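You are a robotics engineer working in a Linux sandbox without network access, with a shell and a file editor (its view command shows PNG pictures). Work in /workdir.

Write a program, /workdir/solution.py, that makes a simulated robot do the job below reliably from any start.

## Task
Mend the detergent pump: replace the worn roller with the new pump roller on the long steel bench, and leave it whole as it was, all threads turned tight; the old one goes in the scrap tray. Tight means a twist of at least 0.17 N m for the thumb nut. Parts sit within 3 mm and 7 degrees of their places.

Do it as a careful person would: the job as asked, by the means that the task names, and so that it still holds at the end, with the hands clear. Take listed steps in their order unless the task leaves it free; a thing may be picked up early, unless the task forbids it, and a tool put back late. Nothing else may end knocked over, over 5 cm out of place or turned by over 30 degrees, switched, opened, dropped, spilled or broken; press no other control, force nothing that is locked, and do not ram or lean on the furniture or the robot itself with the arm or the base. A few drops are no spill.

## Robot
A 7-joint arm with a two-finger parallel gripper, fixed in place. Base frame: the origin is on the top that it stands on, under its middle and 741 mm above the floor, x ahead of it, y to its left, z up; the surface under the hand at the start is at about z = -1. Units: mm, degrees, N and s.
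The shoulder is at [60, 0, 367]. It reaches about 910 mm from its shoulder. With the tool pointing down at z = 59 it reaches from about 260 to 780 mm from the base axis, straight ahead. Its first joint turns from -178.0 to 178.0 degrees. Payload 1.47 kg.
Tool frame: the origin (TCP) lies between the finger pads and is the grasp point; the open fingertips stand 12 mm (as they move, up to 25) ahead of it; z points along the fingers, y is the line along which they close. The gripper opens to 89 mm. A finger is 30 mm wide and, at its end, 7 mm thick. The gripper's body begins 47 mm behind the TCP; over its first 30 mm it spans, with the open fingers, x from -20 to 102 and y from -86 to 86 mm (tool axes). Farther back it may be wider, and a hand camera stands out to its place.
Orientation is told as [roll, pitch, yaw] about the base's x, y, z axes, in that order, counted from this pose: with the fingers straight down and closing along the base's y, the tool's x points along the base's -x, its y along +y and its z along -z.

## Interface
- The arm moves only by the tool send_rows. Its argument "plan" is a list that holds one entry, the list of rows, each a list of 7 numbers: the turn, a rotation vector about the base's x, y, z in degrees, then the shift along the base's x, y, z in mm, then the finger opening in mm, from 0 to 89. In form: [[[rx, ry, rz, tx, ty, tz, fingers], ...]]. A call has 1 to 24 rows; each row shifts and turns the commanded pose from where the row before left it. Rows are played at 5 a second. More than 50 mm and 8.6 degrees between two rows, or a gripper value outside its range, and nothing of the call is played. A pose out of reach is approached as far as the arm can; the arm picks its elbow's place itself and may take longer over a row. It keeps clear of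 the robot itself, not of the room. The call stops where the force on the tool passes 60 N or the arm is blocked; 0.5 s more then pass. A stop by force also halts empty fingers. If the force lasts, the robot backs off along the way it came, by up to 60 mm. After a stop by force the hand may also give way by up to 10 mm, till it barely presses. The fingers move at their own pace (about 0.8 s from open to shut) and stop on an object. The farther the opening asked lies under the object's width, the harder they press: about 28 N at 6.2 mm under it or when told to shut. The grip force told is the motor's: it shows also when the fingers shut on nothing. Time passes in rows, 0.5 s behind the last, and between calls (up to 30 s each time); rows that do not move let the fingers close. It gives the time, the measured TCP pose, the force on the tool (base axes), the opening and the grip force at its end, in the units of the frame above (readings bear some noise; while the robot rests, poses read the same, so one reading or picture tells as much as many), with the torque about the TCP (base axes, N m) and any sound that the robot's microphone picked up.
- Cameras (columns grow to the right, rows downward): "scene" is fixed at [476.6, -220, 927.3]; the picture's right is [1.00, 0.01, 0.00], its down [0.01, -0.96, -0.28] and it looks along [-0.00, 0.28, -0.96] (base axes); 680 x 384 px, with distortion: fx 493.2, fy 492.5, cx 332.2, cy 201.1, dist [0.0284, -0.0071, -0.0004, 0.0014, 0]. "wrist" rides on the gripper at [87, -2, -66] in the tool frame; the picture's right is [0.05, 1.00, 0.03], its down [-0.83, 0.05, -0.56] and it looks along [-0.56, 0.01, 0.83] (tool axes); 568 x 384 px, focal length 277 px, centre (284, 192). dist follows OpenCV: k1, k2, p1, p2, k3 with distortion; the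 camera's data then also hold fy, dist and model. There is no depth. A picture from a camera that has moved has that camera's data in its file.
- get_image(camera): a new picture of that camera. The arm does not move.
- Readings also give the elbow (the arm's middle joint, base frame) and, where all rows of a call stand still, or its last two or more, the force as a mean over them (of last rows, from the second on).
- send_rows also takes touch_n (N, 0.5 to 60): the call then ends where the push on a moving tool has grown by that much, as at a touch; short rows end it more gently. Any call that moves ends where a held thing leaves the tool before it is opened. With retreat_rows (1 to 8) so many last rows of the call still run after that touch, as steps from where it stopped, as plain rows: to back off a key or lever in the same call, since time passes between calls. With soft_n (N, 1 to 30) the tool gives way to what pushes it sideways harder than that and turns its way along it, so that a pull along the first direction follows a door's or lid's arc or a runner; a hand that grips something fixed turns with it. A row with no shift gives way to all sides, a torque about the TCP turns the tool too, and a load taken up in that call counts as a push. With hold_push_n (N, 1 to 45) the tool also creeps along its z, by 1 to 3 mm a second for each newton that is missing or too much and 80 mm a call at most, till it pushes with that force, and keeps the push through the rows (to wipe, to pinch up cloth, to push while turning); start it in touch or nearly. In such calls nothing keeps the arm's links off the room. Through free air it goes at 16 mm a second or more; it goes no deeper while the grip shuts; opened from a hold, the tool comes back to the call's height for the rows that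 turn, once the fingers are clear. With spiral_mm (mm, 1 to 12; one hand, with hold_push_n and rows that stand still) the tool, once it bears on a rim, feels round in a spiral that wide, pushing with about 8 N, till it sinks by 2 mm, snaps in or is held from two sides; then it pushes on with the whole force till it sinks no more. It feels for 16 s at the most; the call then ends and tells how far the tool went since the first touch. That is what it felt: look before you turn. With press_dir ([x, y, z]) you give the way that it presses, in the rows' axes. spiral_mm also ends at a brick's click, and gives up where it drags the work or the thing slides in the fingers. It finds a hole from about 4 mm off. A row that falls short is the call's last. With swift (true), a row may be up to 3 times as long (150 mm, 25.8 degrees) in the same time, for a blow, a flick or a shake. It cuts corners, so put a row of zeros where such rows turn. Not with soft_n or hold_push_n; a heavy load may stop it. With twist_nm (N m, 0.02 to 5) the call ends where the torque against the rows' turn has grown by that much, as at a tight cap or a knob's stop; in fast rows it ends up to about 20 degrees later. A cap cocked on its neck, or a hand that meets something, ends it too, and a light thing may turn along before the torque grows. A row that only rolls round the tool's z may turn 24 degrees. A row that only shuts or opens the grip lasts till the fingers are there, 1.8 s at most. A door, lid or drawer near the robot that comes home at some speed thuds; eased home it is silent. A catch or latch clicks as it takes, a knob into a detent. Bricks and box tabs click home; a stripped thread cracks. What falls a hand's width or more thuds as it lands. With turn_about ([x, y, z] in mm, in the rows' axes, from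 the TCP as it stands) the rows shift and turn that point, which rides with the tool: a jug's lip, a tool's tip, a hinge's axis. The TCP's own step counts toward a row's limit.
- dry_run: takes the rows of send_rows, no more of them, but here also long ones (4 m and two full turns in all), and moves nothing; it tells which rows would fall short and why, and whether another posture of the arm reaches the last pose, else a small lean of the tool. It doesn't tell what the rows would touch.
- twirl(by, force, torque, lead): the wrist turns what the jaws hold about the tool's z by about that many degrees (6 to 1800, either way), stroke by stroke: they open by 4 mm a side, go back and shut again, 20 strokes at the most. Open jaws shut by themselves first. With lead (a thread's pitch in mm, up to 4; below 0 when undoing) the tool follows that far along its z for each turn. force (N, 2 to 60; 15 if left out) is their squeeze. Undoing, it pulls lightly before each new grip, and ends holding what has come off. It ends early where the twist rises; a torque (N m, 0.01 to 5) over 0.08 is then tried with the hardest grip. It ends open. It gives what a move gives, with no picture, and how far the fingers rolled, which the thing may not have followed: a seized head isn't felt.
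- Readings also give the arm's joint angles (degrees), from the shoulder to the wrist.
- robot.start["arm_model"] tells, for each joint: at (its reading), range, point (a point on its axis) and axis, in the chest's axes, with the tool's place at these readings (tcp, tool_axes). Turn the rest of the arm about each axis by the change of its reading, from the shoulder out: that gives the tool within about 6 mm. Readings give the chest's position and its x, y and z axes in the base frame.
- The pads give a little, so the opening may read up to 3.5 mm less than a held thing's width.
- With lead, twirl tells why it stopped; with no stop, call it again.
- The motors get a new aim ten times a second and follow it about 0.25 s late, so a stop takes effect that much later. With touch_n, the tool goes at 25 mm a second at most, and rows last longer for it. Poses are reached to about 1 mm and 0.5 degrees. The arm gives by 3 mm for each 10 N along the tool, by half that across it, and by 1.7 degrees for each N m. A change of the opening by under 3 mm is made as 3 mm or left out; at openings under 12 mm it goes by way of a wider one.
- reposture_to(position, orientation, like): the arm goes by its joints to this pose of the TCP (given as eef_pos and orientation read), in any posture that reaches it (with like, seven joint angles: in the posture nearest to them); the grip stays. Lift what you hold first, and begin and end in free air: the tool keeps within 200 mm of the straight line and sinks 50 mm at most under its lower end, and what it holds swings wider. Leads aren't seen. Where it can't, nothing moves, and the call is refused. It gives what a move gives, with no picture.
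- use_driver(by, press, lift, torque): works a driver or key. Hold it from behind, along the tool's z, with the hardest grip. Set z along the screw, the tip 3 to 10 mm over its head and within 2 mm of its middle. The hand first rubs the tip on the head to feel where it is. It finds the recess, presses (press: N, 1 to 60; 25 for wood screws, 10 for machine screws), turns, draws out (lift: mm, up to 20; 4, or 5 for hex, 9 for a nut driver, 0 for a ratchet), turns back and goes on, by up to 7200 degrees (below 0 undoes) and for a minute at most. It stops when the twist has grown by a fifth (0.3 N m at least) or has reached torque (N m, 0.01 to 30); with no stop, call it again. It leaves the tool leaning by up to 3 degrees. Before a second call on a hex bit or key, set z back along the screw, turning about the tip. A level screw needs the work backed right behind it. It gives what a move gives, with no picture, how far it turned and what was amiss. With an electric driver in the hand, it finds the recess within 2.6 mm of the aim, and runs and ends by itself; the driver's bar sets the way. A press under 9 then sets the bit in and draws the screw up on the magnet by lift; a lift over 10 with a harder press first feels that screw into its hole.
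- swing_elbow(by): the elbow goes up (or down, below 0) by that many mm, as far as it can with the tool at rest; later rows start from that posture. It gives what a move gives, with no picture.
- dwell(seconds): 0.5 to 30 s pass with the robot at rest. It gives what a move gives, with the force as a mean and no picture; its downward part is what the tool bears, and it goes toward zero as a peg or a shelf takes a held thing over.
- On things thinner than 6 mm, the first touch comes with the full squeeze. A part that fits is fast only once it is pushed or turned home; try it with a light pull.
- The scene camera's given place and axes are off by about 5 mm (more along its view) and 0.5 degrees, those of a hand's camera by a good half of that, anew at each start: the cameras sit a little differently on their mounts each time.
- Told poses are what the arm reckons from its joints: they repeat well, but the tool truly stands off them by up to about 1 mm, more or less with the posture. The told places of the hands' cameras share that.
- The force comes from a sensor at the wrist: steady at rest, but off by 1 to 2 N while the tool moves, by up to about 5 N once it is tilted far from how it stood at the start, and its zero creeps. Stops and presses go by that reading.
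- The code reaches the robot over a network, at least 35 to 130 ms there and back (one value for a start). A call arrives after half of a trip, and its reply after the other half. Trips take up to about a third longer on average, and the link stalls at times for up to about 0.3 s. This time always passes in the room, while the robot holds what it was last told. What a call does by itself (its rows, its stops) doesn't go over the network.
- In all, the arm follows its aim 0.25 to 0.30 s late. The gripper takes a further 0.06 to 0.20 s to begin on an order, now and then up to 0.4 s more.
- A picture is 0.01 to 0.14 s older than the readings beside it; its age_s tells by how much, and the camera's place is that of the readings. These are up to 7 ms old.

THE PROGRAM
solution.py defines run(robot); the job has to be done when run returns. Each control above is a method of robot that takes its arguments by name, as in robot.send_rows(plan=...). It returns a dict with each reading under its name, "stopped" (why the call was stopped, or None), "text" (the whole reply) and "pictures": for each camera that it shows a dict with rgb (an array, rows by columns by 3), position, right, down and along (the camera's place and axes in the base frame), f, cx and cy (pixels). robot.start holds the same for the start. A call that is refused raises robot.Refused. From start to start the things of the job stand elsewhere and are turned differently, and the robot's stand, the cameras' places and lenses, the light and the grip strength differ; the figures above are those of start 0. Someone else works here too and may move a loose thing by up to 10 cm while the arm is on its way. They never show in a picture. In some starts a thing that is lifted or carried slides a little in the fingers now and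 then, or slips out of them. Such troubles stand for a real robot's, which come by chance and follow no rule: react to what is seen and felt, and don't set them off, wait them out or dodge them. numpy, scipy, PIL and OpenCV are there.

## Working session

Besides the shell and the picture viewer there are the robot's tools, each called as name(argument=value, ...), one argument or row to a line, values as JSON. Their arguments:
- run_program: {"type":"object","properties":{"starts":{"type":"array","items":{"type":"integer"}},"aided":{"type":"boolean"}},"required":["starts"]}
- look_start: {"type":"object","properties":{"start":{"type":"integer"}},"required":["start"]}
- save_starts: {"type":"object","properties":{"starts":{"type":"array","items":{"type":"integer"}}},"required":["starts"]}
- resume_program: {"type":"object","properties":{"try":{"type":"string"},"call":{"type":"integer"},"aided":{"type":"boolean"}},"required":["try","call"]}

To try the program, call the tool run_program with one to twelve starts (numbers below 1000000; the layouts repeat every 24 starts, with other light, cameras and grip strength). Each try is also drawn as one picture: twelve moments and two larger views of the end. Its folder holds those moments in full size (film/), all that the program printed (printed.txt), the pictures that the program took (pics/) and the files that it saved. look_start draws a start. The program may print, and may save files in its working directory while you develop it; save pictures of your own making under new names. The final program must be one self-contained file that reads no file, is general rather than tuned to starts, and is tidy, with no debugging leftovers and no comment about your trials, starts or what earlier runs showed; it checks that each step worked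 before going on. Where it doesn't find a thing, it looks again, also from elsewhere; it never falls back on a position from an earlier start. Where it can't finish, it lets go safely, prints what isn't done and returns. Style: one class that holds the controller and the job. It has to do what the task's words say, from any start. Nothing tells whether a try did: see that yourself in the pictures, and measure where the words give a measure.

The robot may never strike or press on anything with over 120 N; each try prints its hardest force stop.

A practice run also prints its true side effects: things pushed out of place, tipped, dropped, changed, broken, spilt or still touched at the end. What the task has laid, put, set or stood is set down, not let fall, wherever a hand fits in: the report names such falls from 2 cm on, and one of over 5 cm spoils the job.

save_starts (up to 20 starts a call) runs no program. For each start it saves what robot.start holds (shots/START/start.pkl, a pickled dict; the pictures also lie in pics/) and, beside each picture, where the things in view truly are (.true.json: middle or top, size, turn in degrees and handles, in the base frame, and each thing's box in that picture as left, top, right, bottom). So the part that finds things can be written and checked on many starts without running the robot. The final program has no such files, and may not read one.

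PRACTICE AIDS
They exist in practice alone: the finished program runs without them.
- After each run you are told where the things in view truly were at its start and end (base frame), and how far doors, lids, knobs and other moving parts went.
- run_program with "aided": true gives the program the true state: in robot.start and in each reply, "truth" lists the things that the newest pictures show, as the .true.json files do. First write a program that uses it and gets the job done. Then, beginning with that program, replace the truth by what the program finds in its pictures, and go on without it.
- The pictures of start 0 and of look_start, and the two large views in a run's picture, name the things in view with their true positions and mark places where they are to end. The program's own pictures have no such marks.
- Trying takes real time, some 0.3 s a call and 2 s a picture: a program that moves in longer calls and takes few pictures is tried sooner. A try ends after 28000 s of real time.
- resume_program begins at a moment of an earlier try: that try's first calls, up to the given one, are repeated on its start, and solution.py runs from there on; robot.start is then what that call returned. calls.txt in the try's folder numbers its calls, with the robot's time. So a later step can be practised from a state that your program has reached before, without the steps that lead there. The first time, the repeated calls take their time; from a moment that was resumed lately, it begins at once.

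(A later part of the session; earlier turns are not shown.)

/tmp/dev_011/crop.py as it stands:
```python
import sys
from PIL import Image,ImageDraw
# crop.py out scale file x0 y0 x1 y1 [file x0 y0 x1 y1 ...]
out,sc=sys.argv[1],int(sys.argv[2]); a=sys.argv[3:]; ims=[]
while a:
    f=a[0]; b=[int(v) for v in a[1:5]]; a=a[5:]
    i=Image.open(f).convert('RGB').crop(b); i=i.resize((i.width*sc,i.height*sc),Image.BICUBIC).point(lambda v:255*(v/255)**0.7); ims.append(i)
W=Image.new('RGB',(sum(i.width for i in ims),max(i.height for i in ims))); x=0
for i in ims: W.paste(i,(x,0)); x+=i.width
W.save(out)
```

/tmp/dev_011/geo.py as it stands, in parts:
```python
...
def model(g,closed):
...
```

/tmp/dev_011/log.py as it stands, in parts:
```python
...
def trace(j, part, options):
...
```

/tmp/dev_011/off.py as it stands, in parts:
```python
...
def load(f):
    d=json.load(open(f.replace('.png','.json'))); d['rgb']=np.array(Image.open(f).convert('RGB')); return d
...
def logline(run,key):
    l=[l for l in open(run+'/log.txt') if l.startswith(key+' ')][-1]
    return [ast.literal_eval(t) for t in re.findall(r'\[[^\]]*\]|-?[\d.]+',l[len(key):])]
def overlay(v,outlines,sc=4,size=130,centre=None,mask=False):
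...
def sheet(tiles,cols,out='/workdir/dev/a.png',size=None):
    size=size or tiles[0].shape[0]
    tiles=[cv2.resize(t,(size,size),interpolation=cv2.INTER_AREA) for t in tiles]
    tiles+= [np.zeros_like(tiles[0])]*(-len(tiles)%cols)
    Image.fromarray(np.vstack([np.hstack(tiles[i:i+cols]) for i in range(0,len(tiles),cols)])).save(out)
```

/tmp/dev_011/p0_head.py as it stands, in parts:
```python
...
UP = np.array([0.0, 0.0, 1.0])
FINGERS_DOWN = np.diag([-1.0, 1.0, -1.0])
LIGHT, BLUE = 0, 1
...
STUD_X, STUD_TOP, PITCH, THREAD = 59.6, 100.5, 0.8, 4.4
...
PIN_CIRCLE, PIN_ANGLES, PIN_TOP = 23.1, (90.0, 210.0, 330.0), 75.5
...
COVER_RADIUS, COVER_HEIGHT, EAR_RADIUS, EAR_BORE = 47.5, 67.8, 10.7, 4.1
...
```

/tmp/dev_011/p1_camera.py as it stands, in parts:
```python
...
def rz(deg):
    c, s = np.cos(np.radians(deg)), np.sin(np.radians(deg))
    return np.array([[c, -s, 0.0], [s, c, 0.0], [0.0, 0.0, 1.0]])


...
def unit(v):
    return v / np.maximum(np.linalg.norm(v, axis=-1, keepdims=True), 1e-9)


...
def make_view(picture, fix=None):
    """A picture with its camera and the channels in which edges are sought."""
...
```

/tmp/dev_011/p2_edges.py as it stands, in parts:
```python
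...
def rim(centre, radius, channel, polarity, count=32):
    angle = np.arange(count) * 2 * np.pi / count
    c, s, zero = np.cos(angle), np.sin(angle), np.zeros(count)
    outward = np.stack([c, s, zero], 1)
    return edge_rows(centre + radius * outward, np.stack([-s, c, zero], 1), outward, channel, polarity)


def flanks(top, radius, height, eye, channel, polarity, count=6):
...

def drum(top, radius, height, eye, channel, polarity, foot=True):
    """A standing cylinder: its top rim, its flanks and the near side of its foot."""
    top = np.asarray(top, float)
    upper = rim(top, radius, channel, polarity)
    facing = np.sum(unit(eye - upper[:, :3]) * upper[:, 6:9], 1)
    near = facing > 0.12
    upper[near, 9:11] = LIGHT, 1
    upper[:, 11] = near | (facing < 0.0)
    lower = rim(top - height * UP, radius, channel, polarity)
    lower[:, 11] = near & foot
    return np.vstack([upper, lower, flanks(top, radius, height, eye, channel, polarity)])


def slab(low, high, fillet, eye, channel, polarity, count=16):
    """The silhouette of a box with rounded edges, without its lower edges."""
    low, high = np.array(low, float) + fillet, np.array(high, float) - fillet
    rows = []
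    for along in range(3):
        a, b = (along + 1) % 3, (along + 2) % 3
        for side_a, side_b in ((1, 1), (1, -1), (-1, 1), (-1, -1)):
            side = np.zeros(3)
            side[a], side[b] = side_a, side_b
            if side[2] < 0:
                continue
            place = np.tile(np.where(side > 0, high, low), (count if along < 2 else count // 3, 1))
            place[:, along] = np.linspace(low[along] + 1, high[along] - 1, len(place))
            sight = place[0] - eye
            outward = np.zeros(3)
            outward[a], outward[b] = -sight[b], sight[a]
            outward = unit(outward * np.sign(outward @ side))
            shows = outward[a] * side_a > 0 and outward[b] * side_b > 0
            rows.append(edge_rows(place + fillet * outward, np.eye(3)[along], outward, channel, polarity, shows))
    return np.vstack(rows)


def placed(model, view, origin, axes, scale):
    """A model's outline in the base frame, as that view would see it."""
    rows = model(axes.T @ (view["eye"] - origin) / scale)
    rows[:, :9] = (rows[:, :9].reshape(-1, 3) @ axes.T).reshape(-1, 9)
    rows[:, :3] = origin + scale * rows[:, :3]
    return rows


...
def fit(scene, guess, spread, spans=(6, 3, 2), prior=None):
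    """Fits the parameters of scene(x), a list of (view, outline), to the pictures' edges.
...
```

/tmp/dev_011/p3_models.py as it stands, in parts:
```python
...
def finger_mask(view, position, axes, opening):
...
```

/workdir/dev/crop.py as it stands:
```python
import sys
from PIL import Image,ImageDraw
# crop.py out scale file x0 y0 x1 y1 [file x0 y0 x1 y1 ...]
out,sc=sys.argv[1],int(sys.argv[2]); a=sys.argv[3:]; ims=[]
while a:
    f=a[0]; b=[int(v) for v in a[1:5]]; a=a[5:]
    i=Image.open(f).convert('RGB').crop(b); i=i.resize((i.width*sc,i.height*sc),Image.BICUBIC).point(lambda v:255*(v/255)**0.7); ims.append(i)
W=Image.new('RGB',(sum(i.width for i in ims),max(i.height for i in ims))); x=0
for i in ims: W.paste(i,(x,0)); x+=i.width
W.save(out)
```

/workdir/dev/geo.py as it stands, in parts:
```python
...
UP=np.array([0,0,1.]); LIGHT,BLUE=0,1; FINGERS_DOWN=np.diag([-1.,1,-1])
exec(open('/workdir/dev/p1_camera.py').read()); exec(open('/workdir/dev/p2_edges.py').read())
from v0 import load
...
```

```bash
cd /workdir && cat > dev/tr.sh <<'E'
# tr.sh run from to
awk -v a=$2 -v b=$3 '($1+0)>=a && ($1+0)<=b' /workdir/runs/$1/trace.txt | sed "s/, / /g; s/{'touch_n': /T/; s/{'twist_nm': /W/; s/}//; s/stopped in row/ST/; s/: the force on the tool changed.*/ touch/; s/\.0\b//g" | cut -c1-190
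E
sh dev/tr.sh 011_start0 317 333; sh dev/tr.sh 011_start0 459 519; python3 dev/crop.py dev/a.png 4 runs/011_start0/pics/453_wrist.png 220 180 340 300 runs/011_start0/pics/458_wrist.png 220 150 340 300 runs/011_start0/pics/289_wrist.png 220 150 340 300
```

```text
317 t433 n1 [0.2 0 0 0] 0  > [479.7 73.8 142.7] e [0.7 -1.7 0.4] o [0 -0.3 177.4] F [0.3 0.1 -0.1] T 0 g 15.1 j 15 
318 t435 n5 [0 -0.4 1.6 -22.8] 0 T6 > [479 75 119.8] e [0.4 -2.2 0.4] o [-0.1 0.2 177.4] F [0.4 0.1 -0.2] T -0.01 g 15.1 j 17 
319 t436 n2 [0 0.1 0.4 -6.9] 0 T6 > [478.5 76.3 112.3] e [-0.2 -1.3 -0.2] o [-0.1 0.1 177.4] F [0.5 0 0.1] T -0.01 g 15.1 j 17 
320 t436 n1 [0 0.7 -0.9 -3.4] 0 T6 > [479.9 75.1 109.6] e [0.6 -1.6 0.6] o [-0.1 0.2 177.4] F [0.4 0.2 0] T 0 g 15.1 j 17 
321 t438 n11 [0 0 0 -12.4] 0 T3 > [479.7 75.3 104.3] e [0.4 -1.4 7.6] o [-0.1 0.1 177.4] F [0.4 0.1 0] T 0 g 15.1 j 18 ST 6 touch
322 t439 n2 [-0 0 0 7.6] 0  > [479.6 75.3 111.8] e [0.3 -1.4 -0.1] o [-0.1 0.1 177.4] F [0.3 0.2 0.1] T -0.02 g 15.1 j 17 
323 t440 n1 [0 0.8 0.1 -2.9] 0 T6 > [480.6 75 109.2] e [0.5 -1.8 0.3] o [-0.1 0.2 177.4] F [0.4 -0.1 -0.2] T -0.02 g 15.1 j 17 
324 t442 n11 [0 0 0 -12.4] 0 T3 > [480.4 75 104.8] e [0.3 -1.8 8.2] o [-0.1 0.1 177.4] F [-0.1 0.3 0] T 0 g 15.1 j 17 ST 6 touch
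325 t443 n2 [-0 0 0 7.1] 0  > [480.4 75 112.5] e [0.3 -1.8 0.6] o [-0.1 0.1 177.4] F [0.3 0.2 -0.1] T 0 g 15.1 j 17 
326 t444 n1 [0 -0.6 1.4 -3.6] 0 T6 > [479.8 76.5 108.6] e [0.3 -1.7 0.4] o [-0.1 0.2 177.4] F [0.3 0.1 0] T -0.01 g 15.1 j 18 
327 t445 n11 [0 0 0 -12.4] 0 T3 > [480 76.6 105] e [0.5 -1.6 9.1] o [-0.1 0.1 177.4] F [0.5 0 0] T 0 g 15.1 j 18 ST 5 touch
328 t446 n2 [-0 0 0 6.9] 0  > [479.7 76.4 112.3] e [0.2 -1.8 0.4] o [-0.1 0.1 177.4] F [0.5 0.2 -0.5] T -0.01 g 15.1 j 17 
329 t447 n1 [0 -1.1 0 -3.4] 0 T6 > [479 76.7 108.7] e [0.7 -1.5 0.3] o [-0.1 0.2 177.4] F [0.4 0.2 -0.1] T -0.01 g 15.1 j 18 
330 t449 n11 [0 0 0 -12.4] 0 T3 > [478.9 76 104.4] e [0.6 -2.2 8.3] o [0 0.1 177.4] F [0.4 -0.5 0.1] T 0 g 15.1 j 18 ST 7 touch
331 t450 n2 [-0 0 0 7.5] 0  > [478.2 76.1 111.6] e [-0.1 -2.1 -0.3] o [-0.1 0.1 177.4] F [0.5 0.4 -0.2] T -0.02 g 15.1 j 17 
332 t451 n1 [0 -0.2 -0.7 -2.7] 0 T6 > [478.8 75.2 109.4] e [0.7 -2.3 0.3] o [-0.1 0.2 177.4] F [0.5 0.3 -0.1] T -0.01 g 15.1 j 17 
333 t454 n11 [0 0 0 -12.4] 0 T3 > [479.5 75.3 99.5] e [1.4 -2.2 2.7] o [0 0.2 177.4] F [0.3 0.1 0.4] T -0.01 g 15.1 j 18 ST 11 touch
459 t649 n3 [0 2.2 -1.5 -10.7] 0 T6 > [535.1 52.2 144] e [-0.4 0.2 0] o [-0.3 -0.1 158.1] F [0.7 0.4 0.1] T -0.01 g 24.4 j 26 
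460 t650 n2 [0 -0.3 -0.3 -6.6] 0 T6 > [534.4 52.1 136.6] e [-0.8 0.4 -0.8] o [-0.3 -0.2 158.1] F [0.5 0.4 -0.1] T -0.02 g 24.4 j 26 
461 t651 n1 [0 0.4 -0.2 -3.2] 0 T6 > [535.1 52.2 133.8] e [-0.5 0.7 -0.3] o [-0.3 -0.2 158.1] F [0.7 0.3 0] T -0.02 g 24.4 j 26 
462 t653 n7 [0 0 0 -8.1] 0 T3 > [535.6 52.3 128.7] e [0 0.8 2.7] o [-0.3 -0.1 158.1] F [0.6 0.1 0.3] T -0.02 g 24.4 j 26 ST 7 touch
463 t654 n1 [0 0 0 -0.7] 0  > [535.8 52.3 128.7] e [0.2 0.8 0.7] o [-0.3 -0.1 158.1] F [-0.4 0 2.4] T -0.01 g 24.4 j 26 
464 t655 n5 [-103.4 0 0 -0.2] 0 W0.08 > [534.8 51.2 128.9] e [-0.8 -0.3 1.1] o [-0.4 0 54.3] F [-0.2 -1.4 3.1] T 0 g 24.4 j 121 
465 t658 n12 [258 0 0 -0.7] 32  > [535.4 52.2 126.7] e [-0.2 0.7 -0.3] o [-0.1 -0.2 -47] F [0.5 0.2 0.1] T -0.01 g 32.5 j -115 
466 t660 n1 [0 0 0 0] 0  > [534.9 51.7 126.5] e [-0.7 0.2 -0.5] o [-0.2 -0.2 -47.1] F [-0.6 -0.8 0.3] T -0.01 g 23.9 j -114 
467 t660 n1 [0 0 0 -0.7] 0  > [534.9 51.7 126.5] e [-0.7 0.2 0.2] o [-0.2 -0.2 -47.1] F [-1 -1.2 -0.1] T -0.02 g 23.9 j -114 
468 t665 n11 [-258 0 0 -0.6] 0 W0.08 > [534.6 55.1 125.5] e [-1 3.6 -0.3] o [-0.1 -0.2 54.7] F [-2.9 2.6 2.7] T 0 g 23.9 j 120 
469 t668 n12 [258 -0 -0 2.1] 32  > [535 51.4 126.9] e [-0.6 -0.1 -1] o [0 0 -47] F [0.6 -0.1 -0.1] T -0.02 g 32 j -115 
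470 t670 n1 [0 0 0 0] 0  > [534.7 51.6 127.9] e [-0.9 0.1 0] o [0 0 -47.6] F [-0.3 -0.5 0.8] T 0 g 24.7 j -114 
471 t670 n1 [0 0 0 -0.7] 0  > [534.7 51.6 127.9] e [-0.9 0.1 0.7] o [0 0 -47.6] F [-0.7 -0.5 2.6] T 0 g 24.7 j -114 
472 t674 n11 [-258 0 0 -0.6] 0 W0.08 > [534.5 55.1 127.4] e [-1.1 3.6 0.8] o [0.1 -0.4 54.9] F [-2.7 3.9 4.8] T 0 g 24.7 j 120 
473 t677 n12 [258 0 0 -0.4] 32  > [535.3 51.4 125.4] e [-0.3 -0.1 -0.8] o [-0.3 -0.3 -47.2] F [0.1 0 0.1] T 0.01 g 31.7 j -114 
474 t679 n1 [0 0 0 0] 0  > [535.2 51.3 126.1] e [-0.4 -0.2 -0.1] o [-0.3 -0.3 -47.3] F [0.5 -0.3 0.4] T -0.01 g 24.4 j -114 
475 t680 n1 [0 0 0 -0.7] 0  > [535.2 51.3 126.1] e [-0.4 -0.2 0.6] o [-0.3 -0.3 -47.3] F [-0.8 -1.7 2.7] T 0.01 g 24.4 j -114 
476 t683 n11 [-258 0 0 -0.6] 0 W0.08 > [534.9 55.2 125.5] e [-0.7 3.7 0.5] o [0.2 -0.4 55.2] F [-1.6 3.8 4.3] T -0.01 g 24.4 j 120 
477 t686 n12 [258 -0 -0 1] 32  > [535 51.7 124.7] e [-0.6 0.2 -1.2] o [-0.1 -0.3 -47.2] F [0.6 0.1 0.4] T -0.02 g 32.5 j -114 
478 t688 n1 [0 0 0 0] 0  > [534.6 51.8 124.5] e [-1 0.3 -1.4] o [-0.2 -0.3 -47.6] F [-0.5 0.1 0.2] T 0.01 g 24.4 j -113 
479 t688 n1 [0 0 0 -0.7] 0  > [534.6 51.8 124.5] e [-1 0.3 -0.7] o [-0.2 -0.3 -47.6] F [-0.6 0.1 0.1] T 0 g 24.4 j -113 
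480 t692 n11 [-258 0 0 -0.6] 0 W0.08 > [534.5 55 124.3] e [-1.1 3.5 -0.3] o [0 -0.2 55.2] F [-2.2 2.6 2.1] T 0 g 24.4 j 120 
481 t695 n12 [258 -0 -0 1.6] 32  > [534.8 51.4 124.4] e [-0.8 -0.1 -1.8] o [-0.1 -0.1 -47.1] F [0.1 0.3 0.2] T -0.01 g 32.5 j -114 
482 t696 n1 [0 0 0 0] 0  > [534.6 51.6 124.2] e [-1 0.1 -2] o [-0.1 0 -47.2] F [0.3 -0.1 -0.1] T 0 g 24.7 j -114 
483 t697 n1 [0 0 0 -0.7] 0  > [534.6 51.6 124.2] e [-1 0.1 -1.3] o [-0.1 0 -47.2] F [-1 -0.2 2.6] T 0 g 24.7 j -114 
484 t701 n11 [-258 0 0 -0.6] 0 W0.08 > [534.6 55 123.4] e [-1 3.5 -1.6] o [0 -0.2 55] F [-1.5 2.7 2.3] T -0.02 g 24.7 j 120 
485 t704 n12 [258 -0 -0 1.9] 32  > [535.2 52.3 124.8] e [-0.4 0.8 -2.1] o [-0.2 -0.2 -47] F [0.3 0 -0.2] T -0.01 g 31.7 j -114 
486 t706 n1 [0 0 0 0] 0  > [534.8 51.5 125] e [-0.8 0 -1.9] o [-0.1 -0.2 -47.1] F [0.1 -0.2 0.1] T -0.02 g 23.9 j -114 
487 t707 n2 [0 0 0 -3.8] 0  > [534.9 51.5 125] e [-0.7 0 1.9] o [-0.2 -0.2 -47.1] F [-4.4 -0.8 9.4] T -0.02 g 23.9 j -114 
488 t714 n24 [-258 0 0 -0.6] 0 W0.08 > [534.9 55.1 123.9] e [-0.7 3.6 1.4] o [0.3 -0.4 54.8] F [-3.9 2.6 7] T 0 g 23.9 j 120 
489 t718 n12 [258 -0 -0 0.8] 32  > [534.7 51.6 122.2] e [-0.9 0.1 -1.1] o [-0.2 -0.4 -47.3] F [0.2 0 -0.4] T -0.01 g 32.5 j -113 
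490 t719 n1 [0 0 0 0] 0  > [534.8 51.6 122.3] e [-0.8 0.1 -1] o [-0.2 -0.4 -47.4] F [0.9 0.2 0.1] T -0.01 g 24.7 j -113 
491 t720 n2 [0 0 0 -3.8] 0  > [534.8 51.7 122.2] e [-0.8 0.2 2.7] o [-0.2 -0.4 -47.4] F [-4.2 -0.5 9.5] T 0 g 24.7 j -113 
492 t727 n24 [-258 0 0 -0.6] 0 W0.08 > [534.5 54.8 120.8] e [-1.1 3.3 1.8] o [0 -0.2 55.1] F [-4 3.5 7.3] T 0 g 24.7 j 119 
493 t731 n12 [258 -0 -0 3.4] 32  > [534.9 52 121.5] e [-0.7 0.5 -0.8] o [-0.3 -0.1 -47.4] F [0.7 0.2 -0.3] T 0 g 32.8 j -113 
494 t732 n1 [0 0 0 0] 0  > [534.8 51.8 121.6] e [-0.8 0.3 -0.7] o [-0.3 -0.2 -47.4] F [-0.5 -0.1 0.6] T -0.03 g 24.4 j -113 
495 t733 n2 [0 0 0 -3.8] 0  > [534.8 51.8 121.6] e [-0.8 0.3 3.1] o [-0.2 -0.2 -47.4] F [-4.9 -0.5 9.9] T -0.02 g 24.4 j -113 
496 t739 n24 [-258 0 0 -0.6] 0 W0.08 > [534.8 54.8 120.6] e [-0.8 3.3 2.7] o [0.1 -0.2 54.8] F [-4.3 2.9 7.2] T -0.02 g 23.9 j 119 
497 t743 n12 [258 -0 -0 3] 32  > [535.2 51.8 120.9] e [-0.4 0.3 -0] o [-0.3 -0.1 -47.3] F [0.3 0.1 -0.2] T -0.02 g 32 j -113 
498 t744 n1 [0 0 0 0] 0  > [534.9 51.7 121.3] e [-0.7 0.2 0.4] o [-0.3 0 -47.3] F [0.3 0.1 1.1] T 0.01 g 24.7 j -113 
499 t745 n2 [0 0 0 -3.8] 0  > [535 51.7 121.3] e [-0.6 0.2 4.2] o [-0.3 0 -47.3] F [-4.1 -0.6 9.7] T 0.01 g 24.7 j -113 
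500 t746 n24 [-258 0 0 -0.4] 0 W0.08 > [534.4 51.2 121.4] e [-1.2 -0.3 4.6] o [-0.3 0 -66.7] F [0.7 0.1 -0.1] T -0.03 g 24.7 j -96 ST 3: the torque grew by the amount asked; the commanded p
501 t748 n3 [-40.5 0 0 1.8] 32  > [534.5 50.9 122.6] e [0.1 -0.3 -0.6] o [-0.4 -0.2 -107.5] F [0.7 0 0] T -0.01 g 31.7 j -60 
502 t748 n1 [0 0 0 0] 0  > [533.2 51.9 122.5] e [-1.2 0.7 -0.7] o [-0.6 -0.2 -107.3] F [-3.6 0.8 2.8] T 0.02 g 24.7 j -60 
503 t750 n4 [0 0 0 -3.8] 0  > [533.2 51.9 122.5] e [-1.2 0.7 3.1] o [-0.5 -0.2 -107.3] F [-5.2 1.3 7.8] T -0.05 g 24.7 j -60 
504 t751 n2 [-3 0 0 0] 0  > [533.1 51.8 122.4] e [-1.3 0.6 3] o [-0.6 -0.1 -109.9] F [-6.7 0.7 9.1] T 0.1 g 24.7 j -58 
505 t752 n2 [-3 0 0 0] 0  > [533 51.8 122.4] e [-1.4 0.6 3] o [-0.5 0 -113.1] F [-5.6 0.7 8.4] T 0.1 g 24.7 j -55 
506 t753 n2 [-3 0 0 0] 0  > [533 52 122.4] e [-1.4 0.8 3] o [-0.5 -0.3 -115.9] F [-5.6 0.8 8.1] T 0.06 g 24.7 j -52 
507 t754 n2 [-3 0 0 0] 0  > [532.9 51.9 122.3] e [-1.5 0.7 2.9] o [-0.5 -0.2 -119.1] F [-5.2 1.1 7.2] T 0.12 g 24.7 j -49 
508 t755 n2 [-3 0 0 0] 0  > [532.8 52 122.2] e [-1.6 0.8 2.8] o [-0.4 -0.1 -121.9] F [-7.8 0.6 8.9] T 0.12 g 24.4 j -47 
509 t756 n2 [-3 0 0 0] 0  > [532.9 52.2 122] e [-1.5 1 2.6] o [-0.4 -0.4 -124.8] F [-7.2 0.9 8.3] T 0.11 g 24.4 j -44 
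510 t757 n2 [-3 0 0 0] 0  > [532.9 52.2 122] e [-1.5 1 2.6] o [-0.4 -0.4 -127.9] F [-5.4 1.1 7.1] T 0.17 g 24.4 j -41 
511 t758 n2 [-3 0 0 0] 0  > [532.9 52.2 122] e [-1.5 1 2.6] o [-0.5 -0.4 -130.6] F [-5.9 0.8 7.6] T 0.18 g 24.4 j -38 
512 t759 n2 [-3 0 0 0] 0  > [532.9 52.3 121.9] e [-1.5 1.1 2.5] o [-0.4 -0.4 -133.9] F [-7.3 0.4 8.4] T 0.19 g 23.9 j -36 
513 t760 n2 [-3 0 0 0] 0  > [533 52.4 121.8] e [-1.4 1.2 2.4] o [-0.5 -0.6 -136.7] F [-7.7 0.6 9.2] T 0.22 g 23.9 j -33 
514 t761 n2 [-3 0 0 0] 0  > [533 52.5 121.7] e [-1.4 1.3 2.3] o [-0.4 -0.6 -139.8] F [-8.6 0.7 9.5] T 0.27 g 23.9 j -30 
515 t762 n1 [0 0 0 3.8] 0  > [533 52.5 121.7] e [-1.4 1.3 -1.5] o [-0.5 -0.5 -140] F [-1.3 2 -0.1] T 0.08 g 23.9 j -30 
516 t763 n1 [0 0 0 0] 35  > [534.8 50.6 123] e [0.4 -0.6 -0.2] o [-0.1 -0.1 -140.5] F [0.5 0 -0.2] T -0.02 g 35.1 j -30 
517 t764 n3 [-0 0 0 25] 35  > [534.9 51.7 148.2] e [0.5 0.5 -0] o [-0.1 -0.1 -140.5] F [0.5 0 -0.4] T -0.01 g 35.1 j -30 
518 t765 n1 [0 0 0 0] 0  > [534.9 51.7 148] e [0.5 0.5 -0.2] o [-0.1 -0.1 -140.5] F [0.6 0 -0.1] T -0.01 g 0 j -30 
519 t769 n17 [0 0 0 -20] 0 T3 > [534.8 50.9 134.5] e [0.4 -0.3 6.3] o [-0.2 -0.1 -140.5] F [0.3 -0.1 0.2] T 0 g 0 j -30 ST 13 touchTraceback (most recent call last):
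  File "/workdir/dev/crop.py", line 7, in <module>
    i=Image.open(f).convert('RGB').crop(b); i=i.resize((i.width*sc,i.height*sc),Image.BICUBIC).point(lambda v:255*(v/255)**0.7); ims.append(i)
      ~~~~~~~~~~^^^
    fp = builtins.open(filename, "rb")
FileNotFoundError: [Errno 2] No such file or directory: 'runs/011_start0/pics/453_wrist.png'
```

View /workdir/dev/a.png

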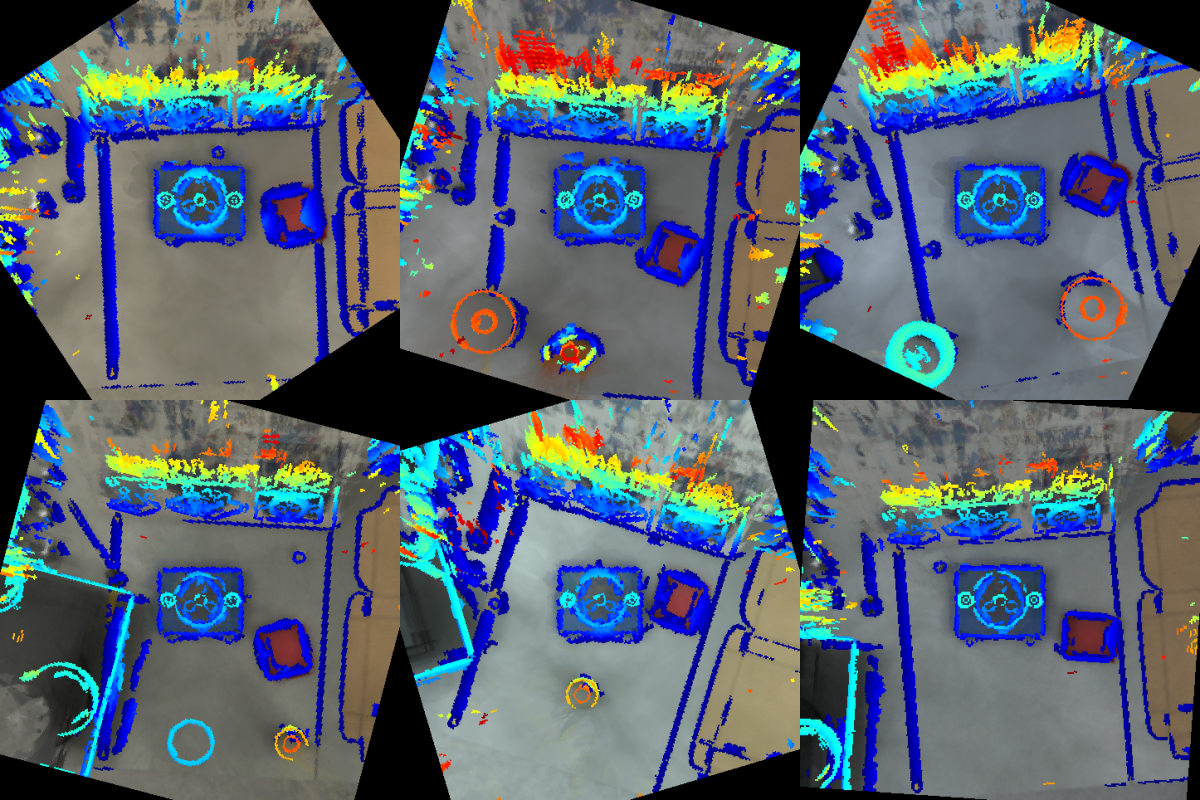

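```bash
cd /workdir && ls runs/011_start0/pics | grep png | tr '\n' ' ' | sed 's/_wrist.png//g'; ls runs/011_start0; du -sh runs/011_start0; df -h /workdir | tail -1; sh dev/tr.sh 011_start0 121 130
```

```text
000_scene.png 000 001_scene.png 006 009 013 016 020 023 027 030 034 037 041 044 048 051 056 060 063 067 076 150 163 234 247 254 267 275 288 292 299 305 316 324 329 341 345 352 357 382 386 393 398 410 414 421 427 495 502 507 calls.txt
film
film.png
log.txt
map.npz
pics
printed.txt
solution.py
trace.txt
21M	runs/011_start0
/dev/vda        252G  1.7G   80G   3% /
121 t175 n1 [0 0 0 0] 0  > [533.3 54.8 126.7] e [0.4 -0.4 -4.1] o [0 -0.1 105.7] F [0.3 0.1 0] T -0.01 g 24.4 j 75 
122 t176 n5 [96 0 0 0.2] 0  > [532.5 52.7 126.9] e [-0.4 -2.5 -4.1] o [-0.1 -0.3 -158.1] F [-2 -3.2 0.7] T 0 g 24.4 j -13 
123 t179 n10 [0 0 0 7] 0 T3 > [533.7 54.6 133.8] e [0.8 -0.6 -4.2] o [-0.2 0 -158.4] F [0 0.1 -0.2] T 0 g 24.4 j -13 
124 t180 n1 [0 0 0 0] 0  > [533.5 54.5 133.7] e [0.6 -0.7 -4.3] o [-0.2 -0.1 -158.4] F [0 0.1 -0.1] T 0 g 24.4 j -13 
125 pic [533.5 54.5 133.7] [-0.2 -0.1 -158.4] 24.4
126 t181 n1 [0 0 0 24] 0  > [532.2 54.2 157.6] e [-0.7 -1 -4.4] o [-0.2 -0.1 -158.4] F [0 -0.2 -0.1] T 0.01 g 24.4 j -13 
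127 t183 n6 [-43.3 26.2 -147.2 0] 0  > [560.1 -92 158.2] e [1 0 -3.8] o [0 -0.1 158.3] F [-0.1 0.3 0.1] T -0.01 g 24.4 j 9 
128 t184 n3 [-0 0 0 -96.7] 0  > [560.5 -92.5 62.2] e [1.4 -0.5 -3.1] o [0 0.1 158.4] F [0.2 -0.1 0.2] T 0.01 g 24.4 j 8 
129 t185 n5 [0 -1.4 0.5 -23.9] 0 T3 > [558 -92.3 37.4] e [0.3 -0.8 -4.1] o [0.1 -0.1 158.4] F [0 -0.1 -0.1] T -0.01 g 24.4 j 7 
130 t188 n14 [0 0 0 -16] 0 T3 > [558.3 -92.1 28.7] e [0.6 -0.6 3.2] o [0.1 0 158.4] F [0 0.1 0.2] T -0.01 g 24.4 j 7 ST 10 touch
```

```bash
cd /workdir && grep -n image runs/011_start0/calls.txt | awk '{printf "%s ",$1}' | sed 's/[0-9]*://g'; echo; grep -c . runs/011_start0/calls.txt; cat runs/011_start0/pics/502_wrist.json; python3 dev/crop.py dev/a.png 4 runs/011_start0/pics/502_wrist.png 220 180 340 300 runs/011_start0/pics/507_wrist.png 220 150 340 300 runs/011_start0/pics/324_wrist.png 220 150 340 300
```

```text
1 5 8 11 14 17 20 23 26 29 32 35 38 41 44 48 51 54 57 64 125 136 200 212 219 231 238 250 254 261 266 277 284 289 300 304 311 316 339 343 350 355 366 370 377 382 446 453 458 
522
{"position": [640.3, -124.3, 95.3], "right": [-0.3257, -0.9449, -0.034], "down": [-0.7922, 0.2531, 0.5553], "along": [-0.5162, 0.2078, -0.8309], "f": 277.1, "cx": 284.0, "cy": 192.0, "age_s": 0.021}
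```

```bash
cd /workdir && cat >> dev/off.py <<'E'
def picfile(run,call):
    calls=[int(l.split()[0]) for l in open(f'/workdir/runs/{run}/calls.txt') if 'image' in l]
    fs=[f for f in sorted(glob.glob(f'/workdir/runs/{run}/pics/*.png'),key=lambda f:int(f.split('/')[-1].split('_')[0])) if '/000_' not in f]
    return fs[calls.index(call)]
def runview(run,call):
    """view of a logged run, with tcp/tool/opening; also returns scale"""
    sh,o,yaw,sc,fix=logline('/workdir/runs/'+run,'closed')[:5]
    l=[l for l in open(f'/workdir/runs/{run}/trace.txt') if l.startswith(f'{call} pic')][0]
    pos,ori,op=[ast.literal_eval(t) for t in re.findall(r'\[[^\]]*\]|-?[\d.]+',l.split('pic')[1])]
    v=make_view(load(picfile(run,call)),np.array(fix)); v['tcp']=np.array(pos); v['tool']=Rot.from_euler('xyz',ori,degrees=True).as_matrix()@FINGERS_DOWN
    v['hidden']=finger_mask(v,v['tcp'],v['tool'],op); v['scale']=sc; v['origin']=np.array(o); v['yaw']=yaw; v['opening']=op
    return v
E
cat > dev/t_nut.py <<'E'
exec(open('/workdir/dev/off.py').read())
np.set_printoptions(precision=2,suppress=True,linewidth=200); T=[]
for c in (125,377,453,446,370):
    v=runview('011_start0',c); o=v['tcp']+v['tool']@[0,0,12 if c not in (446,370) else 38]
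    m=lambda x:(lambda e:np.vstack([drum(0*UP,x[3],x[4],e,LIGHT,-1),rim(0*UP,x[5],LIGHT,-1,16)]))
    sc=lambda x:[(v,placed(m(x),v,x[:3],rz(0),v['scale']))]
    if c!=125: o[2]=v['origin'][2]+19.5*v['scale']
    x,sh=fit(sc,[*o,12.2,12,3.1],[2,2,.01,1,2,1],(6,4,2,2)); print(c,v['tool'].T@(x[:3]-v['tcp']),x[3:],sh); T.append(overlay(v,[sc(x)[0][1]],5,80))
sheet(T,5,size=320)
E
python3 dev/t_nut.py
```

```text
125 [-0.8   0.27 12.  ] [11.8  14.69  3.52] [np.float64(0.9074074074074074)]
377 [-0.82  0.07  9.91] [11.49 14.79  3.43] [np.float64(0.9051767576835625)]
453 [ 0.23 -0.15 10.51] [11.52 14.77  3.44] [np.float64(0.9383651548480795)]
446 [ 1.89  0.5  36.61] [11.68 13.84  3.39] [np.float64(0.8028169014084507)]
370 [ 0.76 -1.01 36.51] [11.63 13.99  3.38] [np.float64(0.7746478873239436)]
```

View /workdir/dev/a.png

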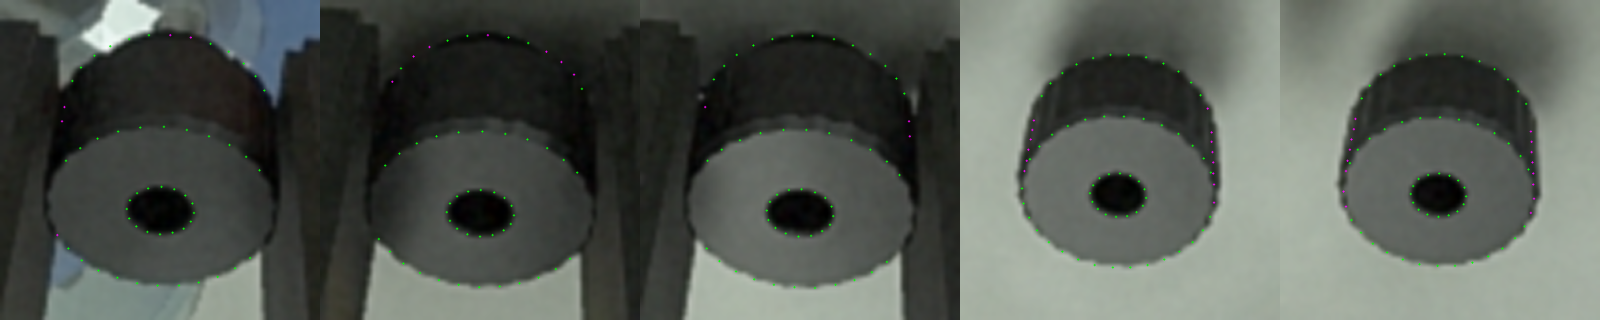

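```bash
cd /workdir && python3 - <<'E'
p='/workdir/dev/p2_edges.py'; s=open(p).read()
a=s.index('def drum'); b=s.index('def slab')
s=s[:a]+'''def drum(radius, height, bevel, eye, channel, polarity, foot=True):
    """A cylinder that hangs from the origin: its top rim, its flanks and the near side of its foot."""
    upper = rim(-bevel * UP, radius - bevel, channel, polarity)
    lower = rim((bevel - height) * UP, radius - bevel, channel, polarity)
    sight = unit(eye - upper[:, :3])
    facing = np.sum(sight * upper[:, 6:9], 1)
    grazing = bevel * unit(upper[:, 6:9] * sight[:, 2:] - np.outer(facing, UP))
    near = facing > 0.12
    upper[:, :3] += np.where(near[:, None], bevel * UP, grazing)
    upper[near, 9:11] = LIGHT, 1
    upper[:, 11] = near | (facing < 0.0)
    lower[:, :3] += grazing
    lower[:, 11] = near & foot
    return np.vstack([upper, lower, flanks(0 * UP, radius, height, eye, channel, polarity)])


'''+s[b:]
open(p,'w').write(s)
E
cat > dev/t_nut.py <<'E'
exec(open('/workdir/dev/off.py').read())
np.set_printoptions(precision=2,suppress=True,linewidth=200); T=[]
R='011_start0'
def joint(name,groups,model,p0,sp,yaw=False):
    vs=[[runview(R,c) for c in g[0]] for g in groups]; n=len(p0); x0=list(p0); s=list(sp)
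    for g,v in zip(groups,vs):
        o=np.array([*(g[1] if g[1] is not None else v[-1]['tcp'][:2]),v[0]['origin'][2]+g[2]*v[0]['scale']]); x0+=[*o,g[3] if yaw else 0]; s+=[2,2,g[-1] if not yaw else .5,3 if yaw else 1e-3]
    sc=lambda x:[(v,placed(lambda e:model(x[:n],e),v,x[n+4*i:n+4*i+3],rz(x[n+4*i+3]),v['scale'])) for i,g in enumerate(vs) for v in g]
    x,sh=fit(sc,x0,s,(6,4,2,2)); print(name,x[:n],'dz',(x[n+2::4]-np.array(x0)[n+2::4]),np.array(sh))
nut=lambda p,e:np.vstack([drum(p[0],p[1],p[2],e,LIGHT,-1),rim(0*UP,p[3],LIGHT,-1,16)])
joint('nut',[([48,51,54,57,64],(534,54),113.7,1),([48,51,54,57],(424,98),113.7,1),([446],None,19.45,.01),([370],None,19.45,.01),([377],None,19.45,.01),([453],None,19.45,.01)],nut,[12.4,12.5,.9,3.3],[1,1,.5,.5])
joint('knob',[([48,51,54,57,64],(479,76),110.1,1),([212],None,110.1,.01),([219],None,110.1,.01),([343],None,67.8,.01),([350],None,67.8,.01)],lambda p,e:drum(*p,e,LIGHT,-1),[9.5,15.5,.2],[1,1,.5])
rol=lambda p,e:np.vstack([drum(p[0],p[1],p[2],e,LIGHT,0),rim(0*UP,p[3],LIGHT,-1,16)])
joint('roller',[([277],None,23,.01),([284],None,23,.01)],rol,[9.7,23,.6,3.2],[1,1,.5,.5])
def ret(p,eye):
    rows=[drum(p[0],11,p[1],eye,BLUE,-1,foot=False)]
    for angle in PIN_ANGLES:
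        middle=rz(angle)@np.array([p[2],0,-p[3]]); ring=rim(middle,p[4],BLUE,-1,24); ring[:,11]=ring[:,6:8]@unit(middle[:2])>-0.7
        near=np.sum((eye-ring[:,:3])*ring[:,6:9],1)>0; ring[near,2]-=p[6]; rows+=[ring,rim(middle,p[5],BLUE,1,12)]
    return np.vstack(rows)
joint('ret',[([231],None,85.5,-22),([238],None,85.5,-22),([304],None,16.5,-112),([311],None,16.5,-112+0),([339],None,85.5,-22)][:2]+[([304],None,16.5,-2),([311],None,16.5,-2)],ret,[7.65,.1,23.1,11.7,7.2,3.7,2.3],[1,.5,.01,1,1,1,1],True)
def cov(p,eye):
    rows=[drum(9.5,15.5,.2,eye,LIGHT,-1),rim(-p[0]*UP,p[1],LIGHT,0)]
    for x in (-STUD_X,STUD_X):
        middle=np.array([x,0,-p[2]]); ear=rim(middle,p[3],LIGHT,0); ear[:,11]=np.hypot(ear[:,0],ear[:,1])>COVER_RADIUS+5; rows+=[ear,rim(middle,p[4],LIGHT,0,16)]
    return np.vstack(rows)
joint('cover',[([219],None,110.1,-22),([343],None,67.8,-22),([350],None,67.8,-22),([366],None,110.1,-22)],cov,[15.5,47.5,15.5,10.7,4.1],[1,1,1,1,1],True)
E
python3 dev/t_nut.py
```

```text
nut [12.34 13.03  1.06  3.36] dz [ 0.77  0.66  0.    0.    0.   -0.  ] [0.6  0.96 0.89 0.79 0.94 0.93 0.91 0.87 1.   1.   1.   0.81 0.86]
knob [ 9.49 14.86 -0.06] dz [-0.32  0.    0.   -0.   -0.  ] [0.92 0.84 0.88 0.94 0.83 0.89 0.9  0.9  0.91]
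roller [ 9.6  21.51  0.03  3.17] dz [ 0. -0.] [0.87 0.9 ]
ret [ 7.5   0.79 23.1  12.56  7.08  3.45  2.65] dz [ 0.24  0.23 -0.    0.26] [0.85 0.73 0.85 0.84]
cover [15.92 47.38 16.17 10.69  3.83] dz [-0.05  0.16  0.14 -0.01] [0.7  0.79 0.81 0.84]
```

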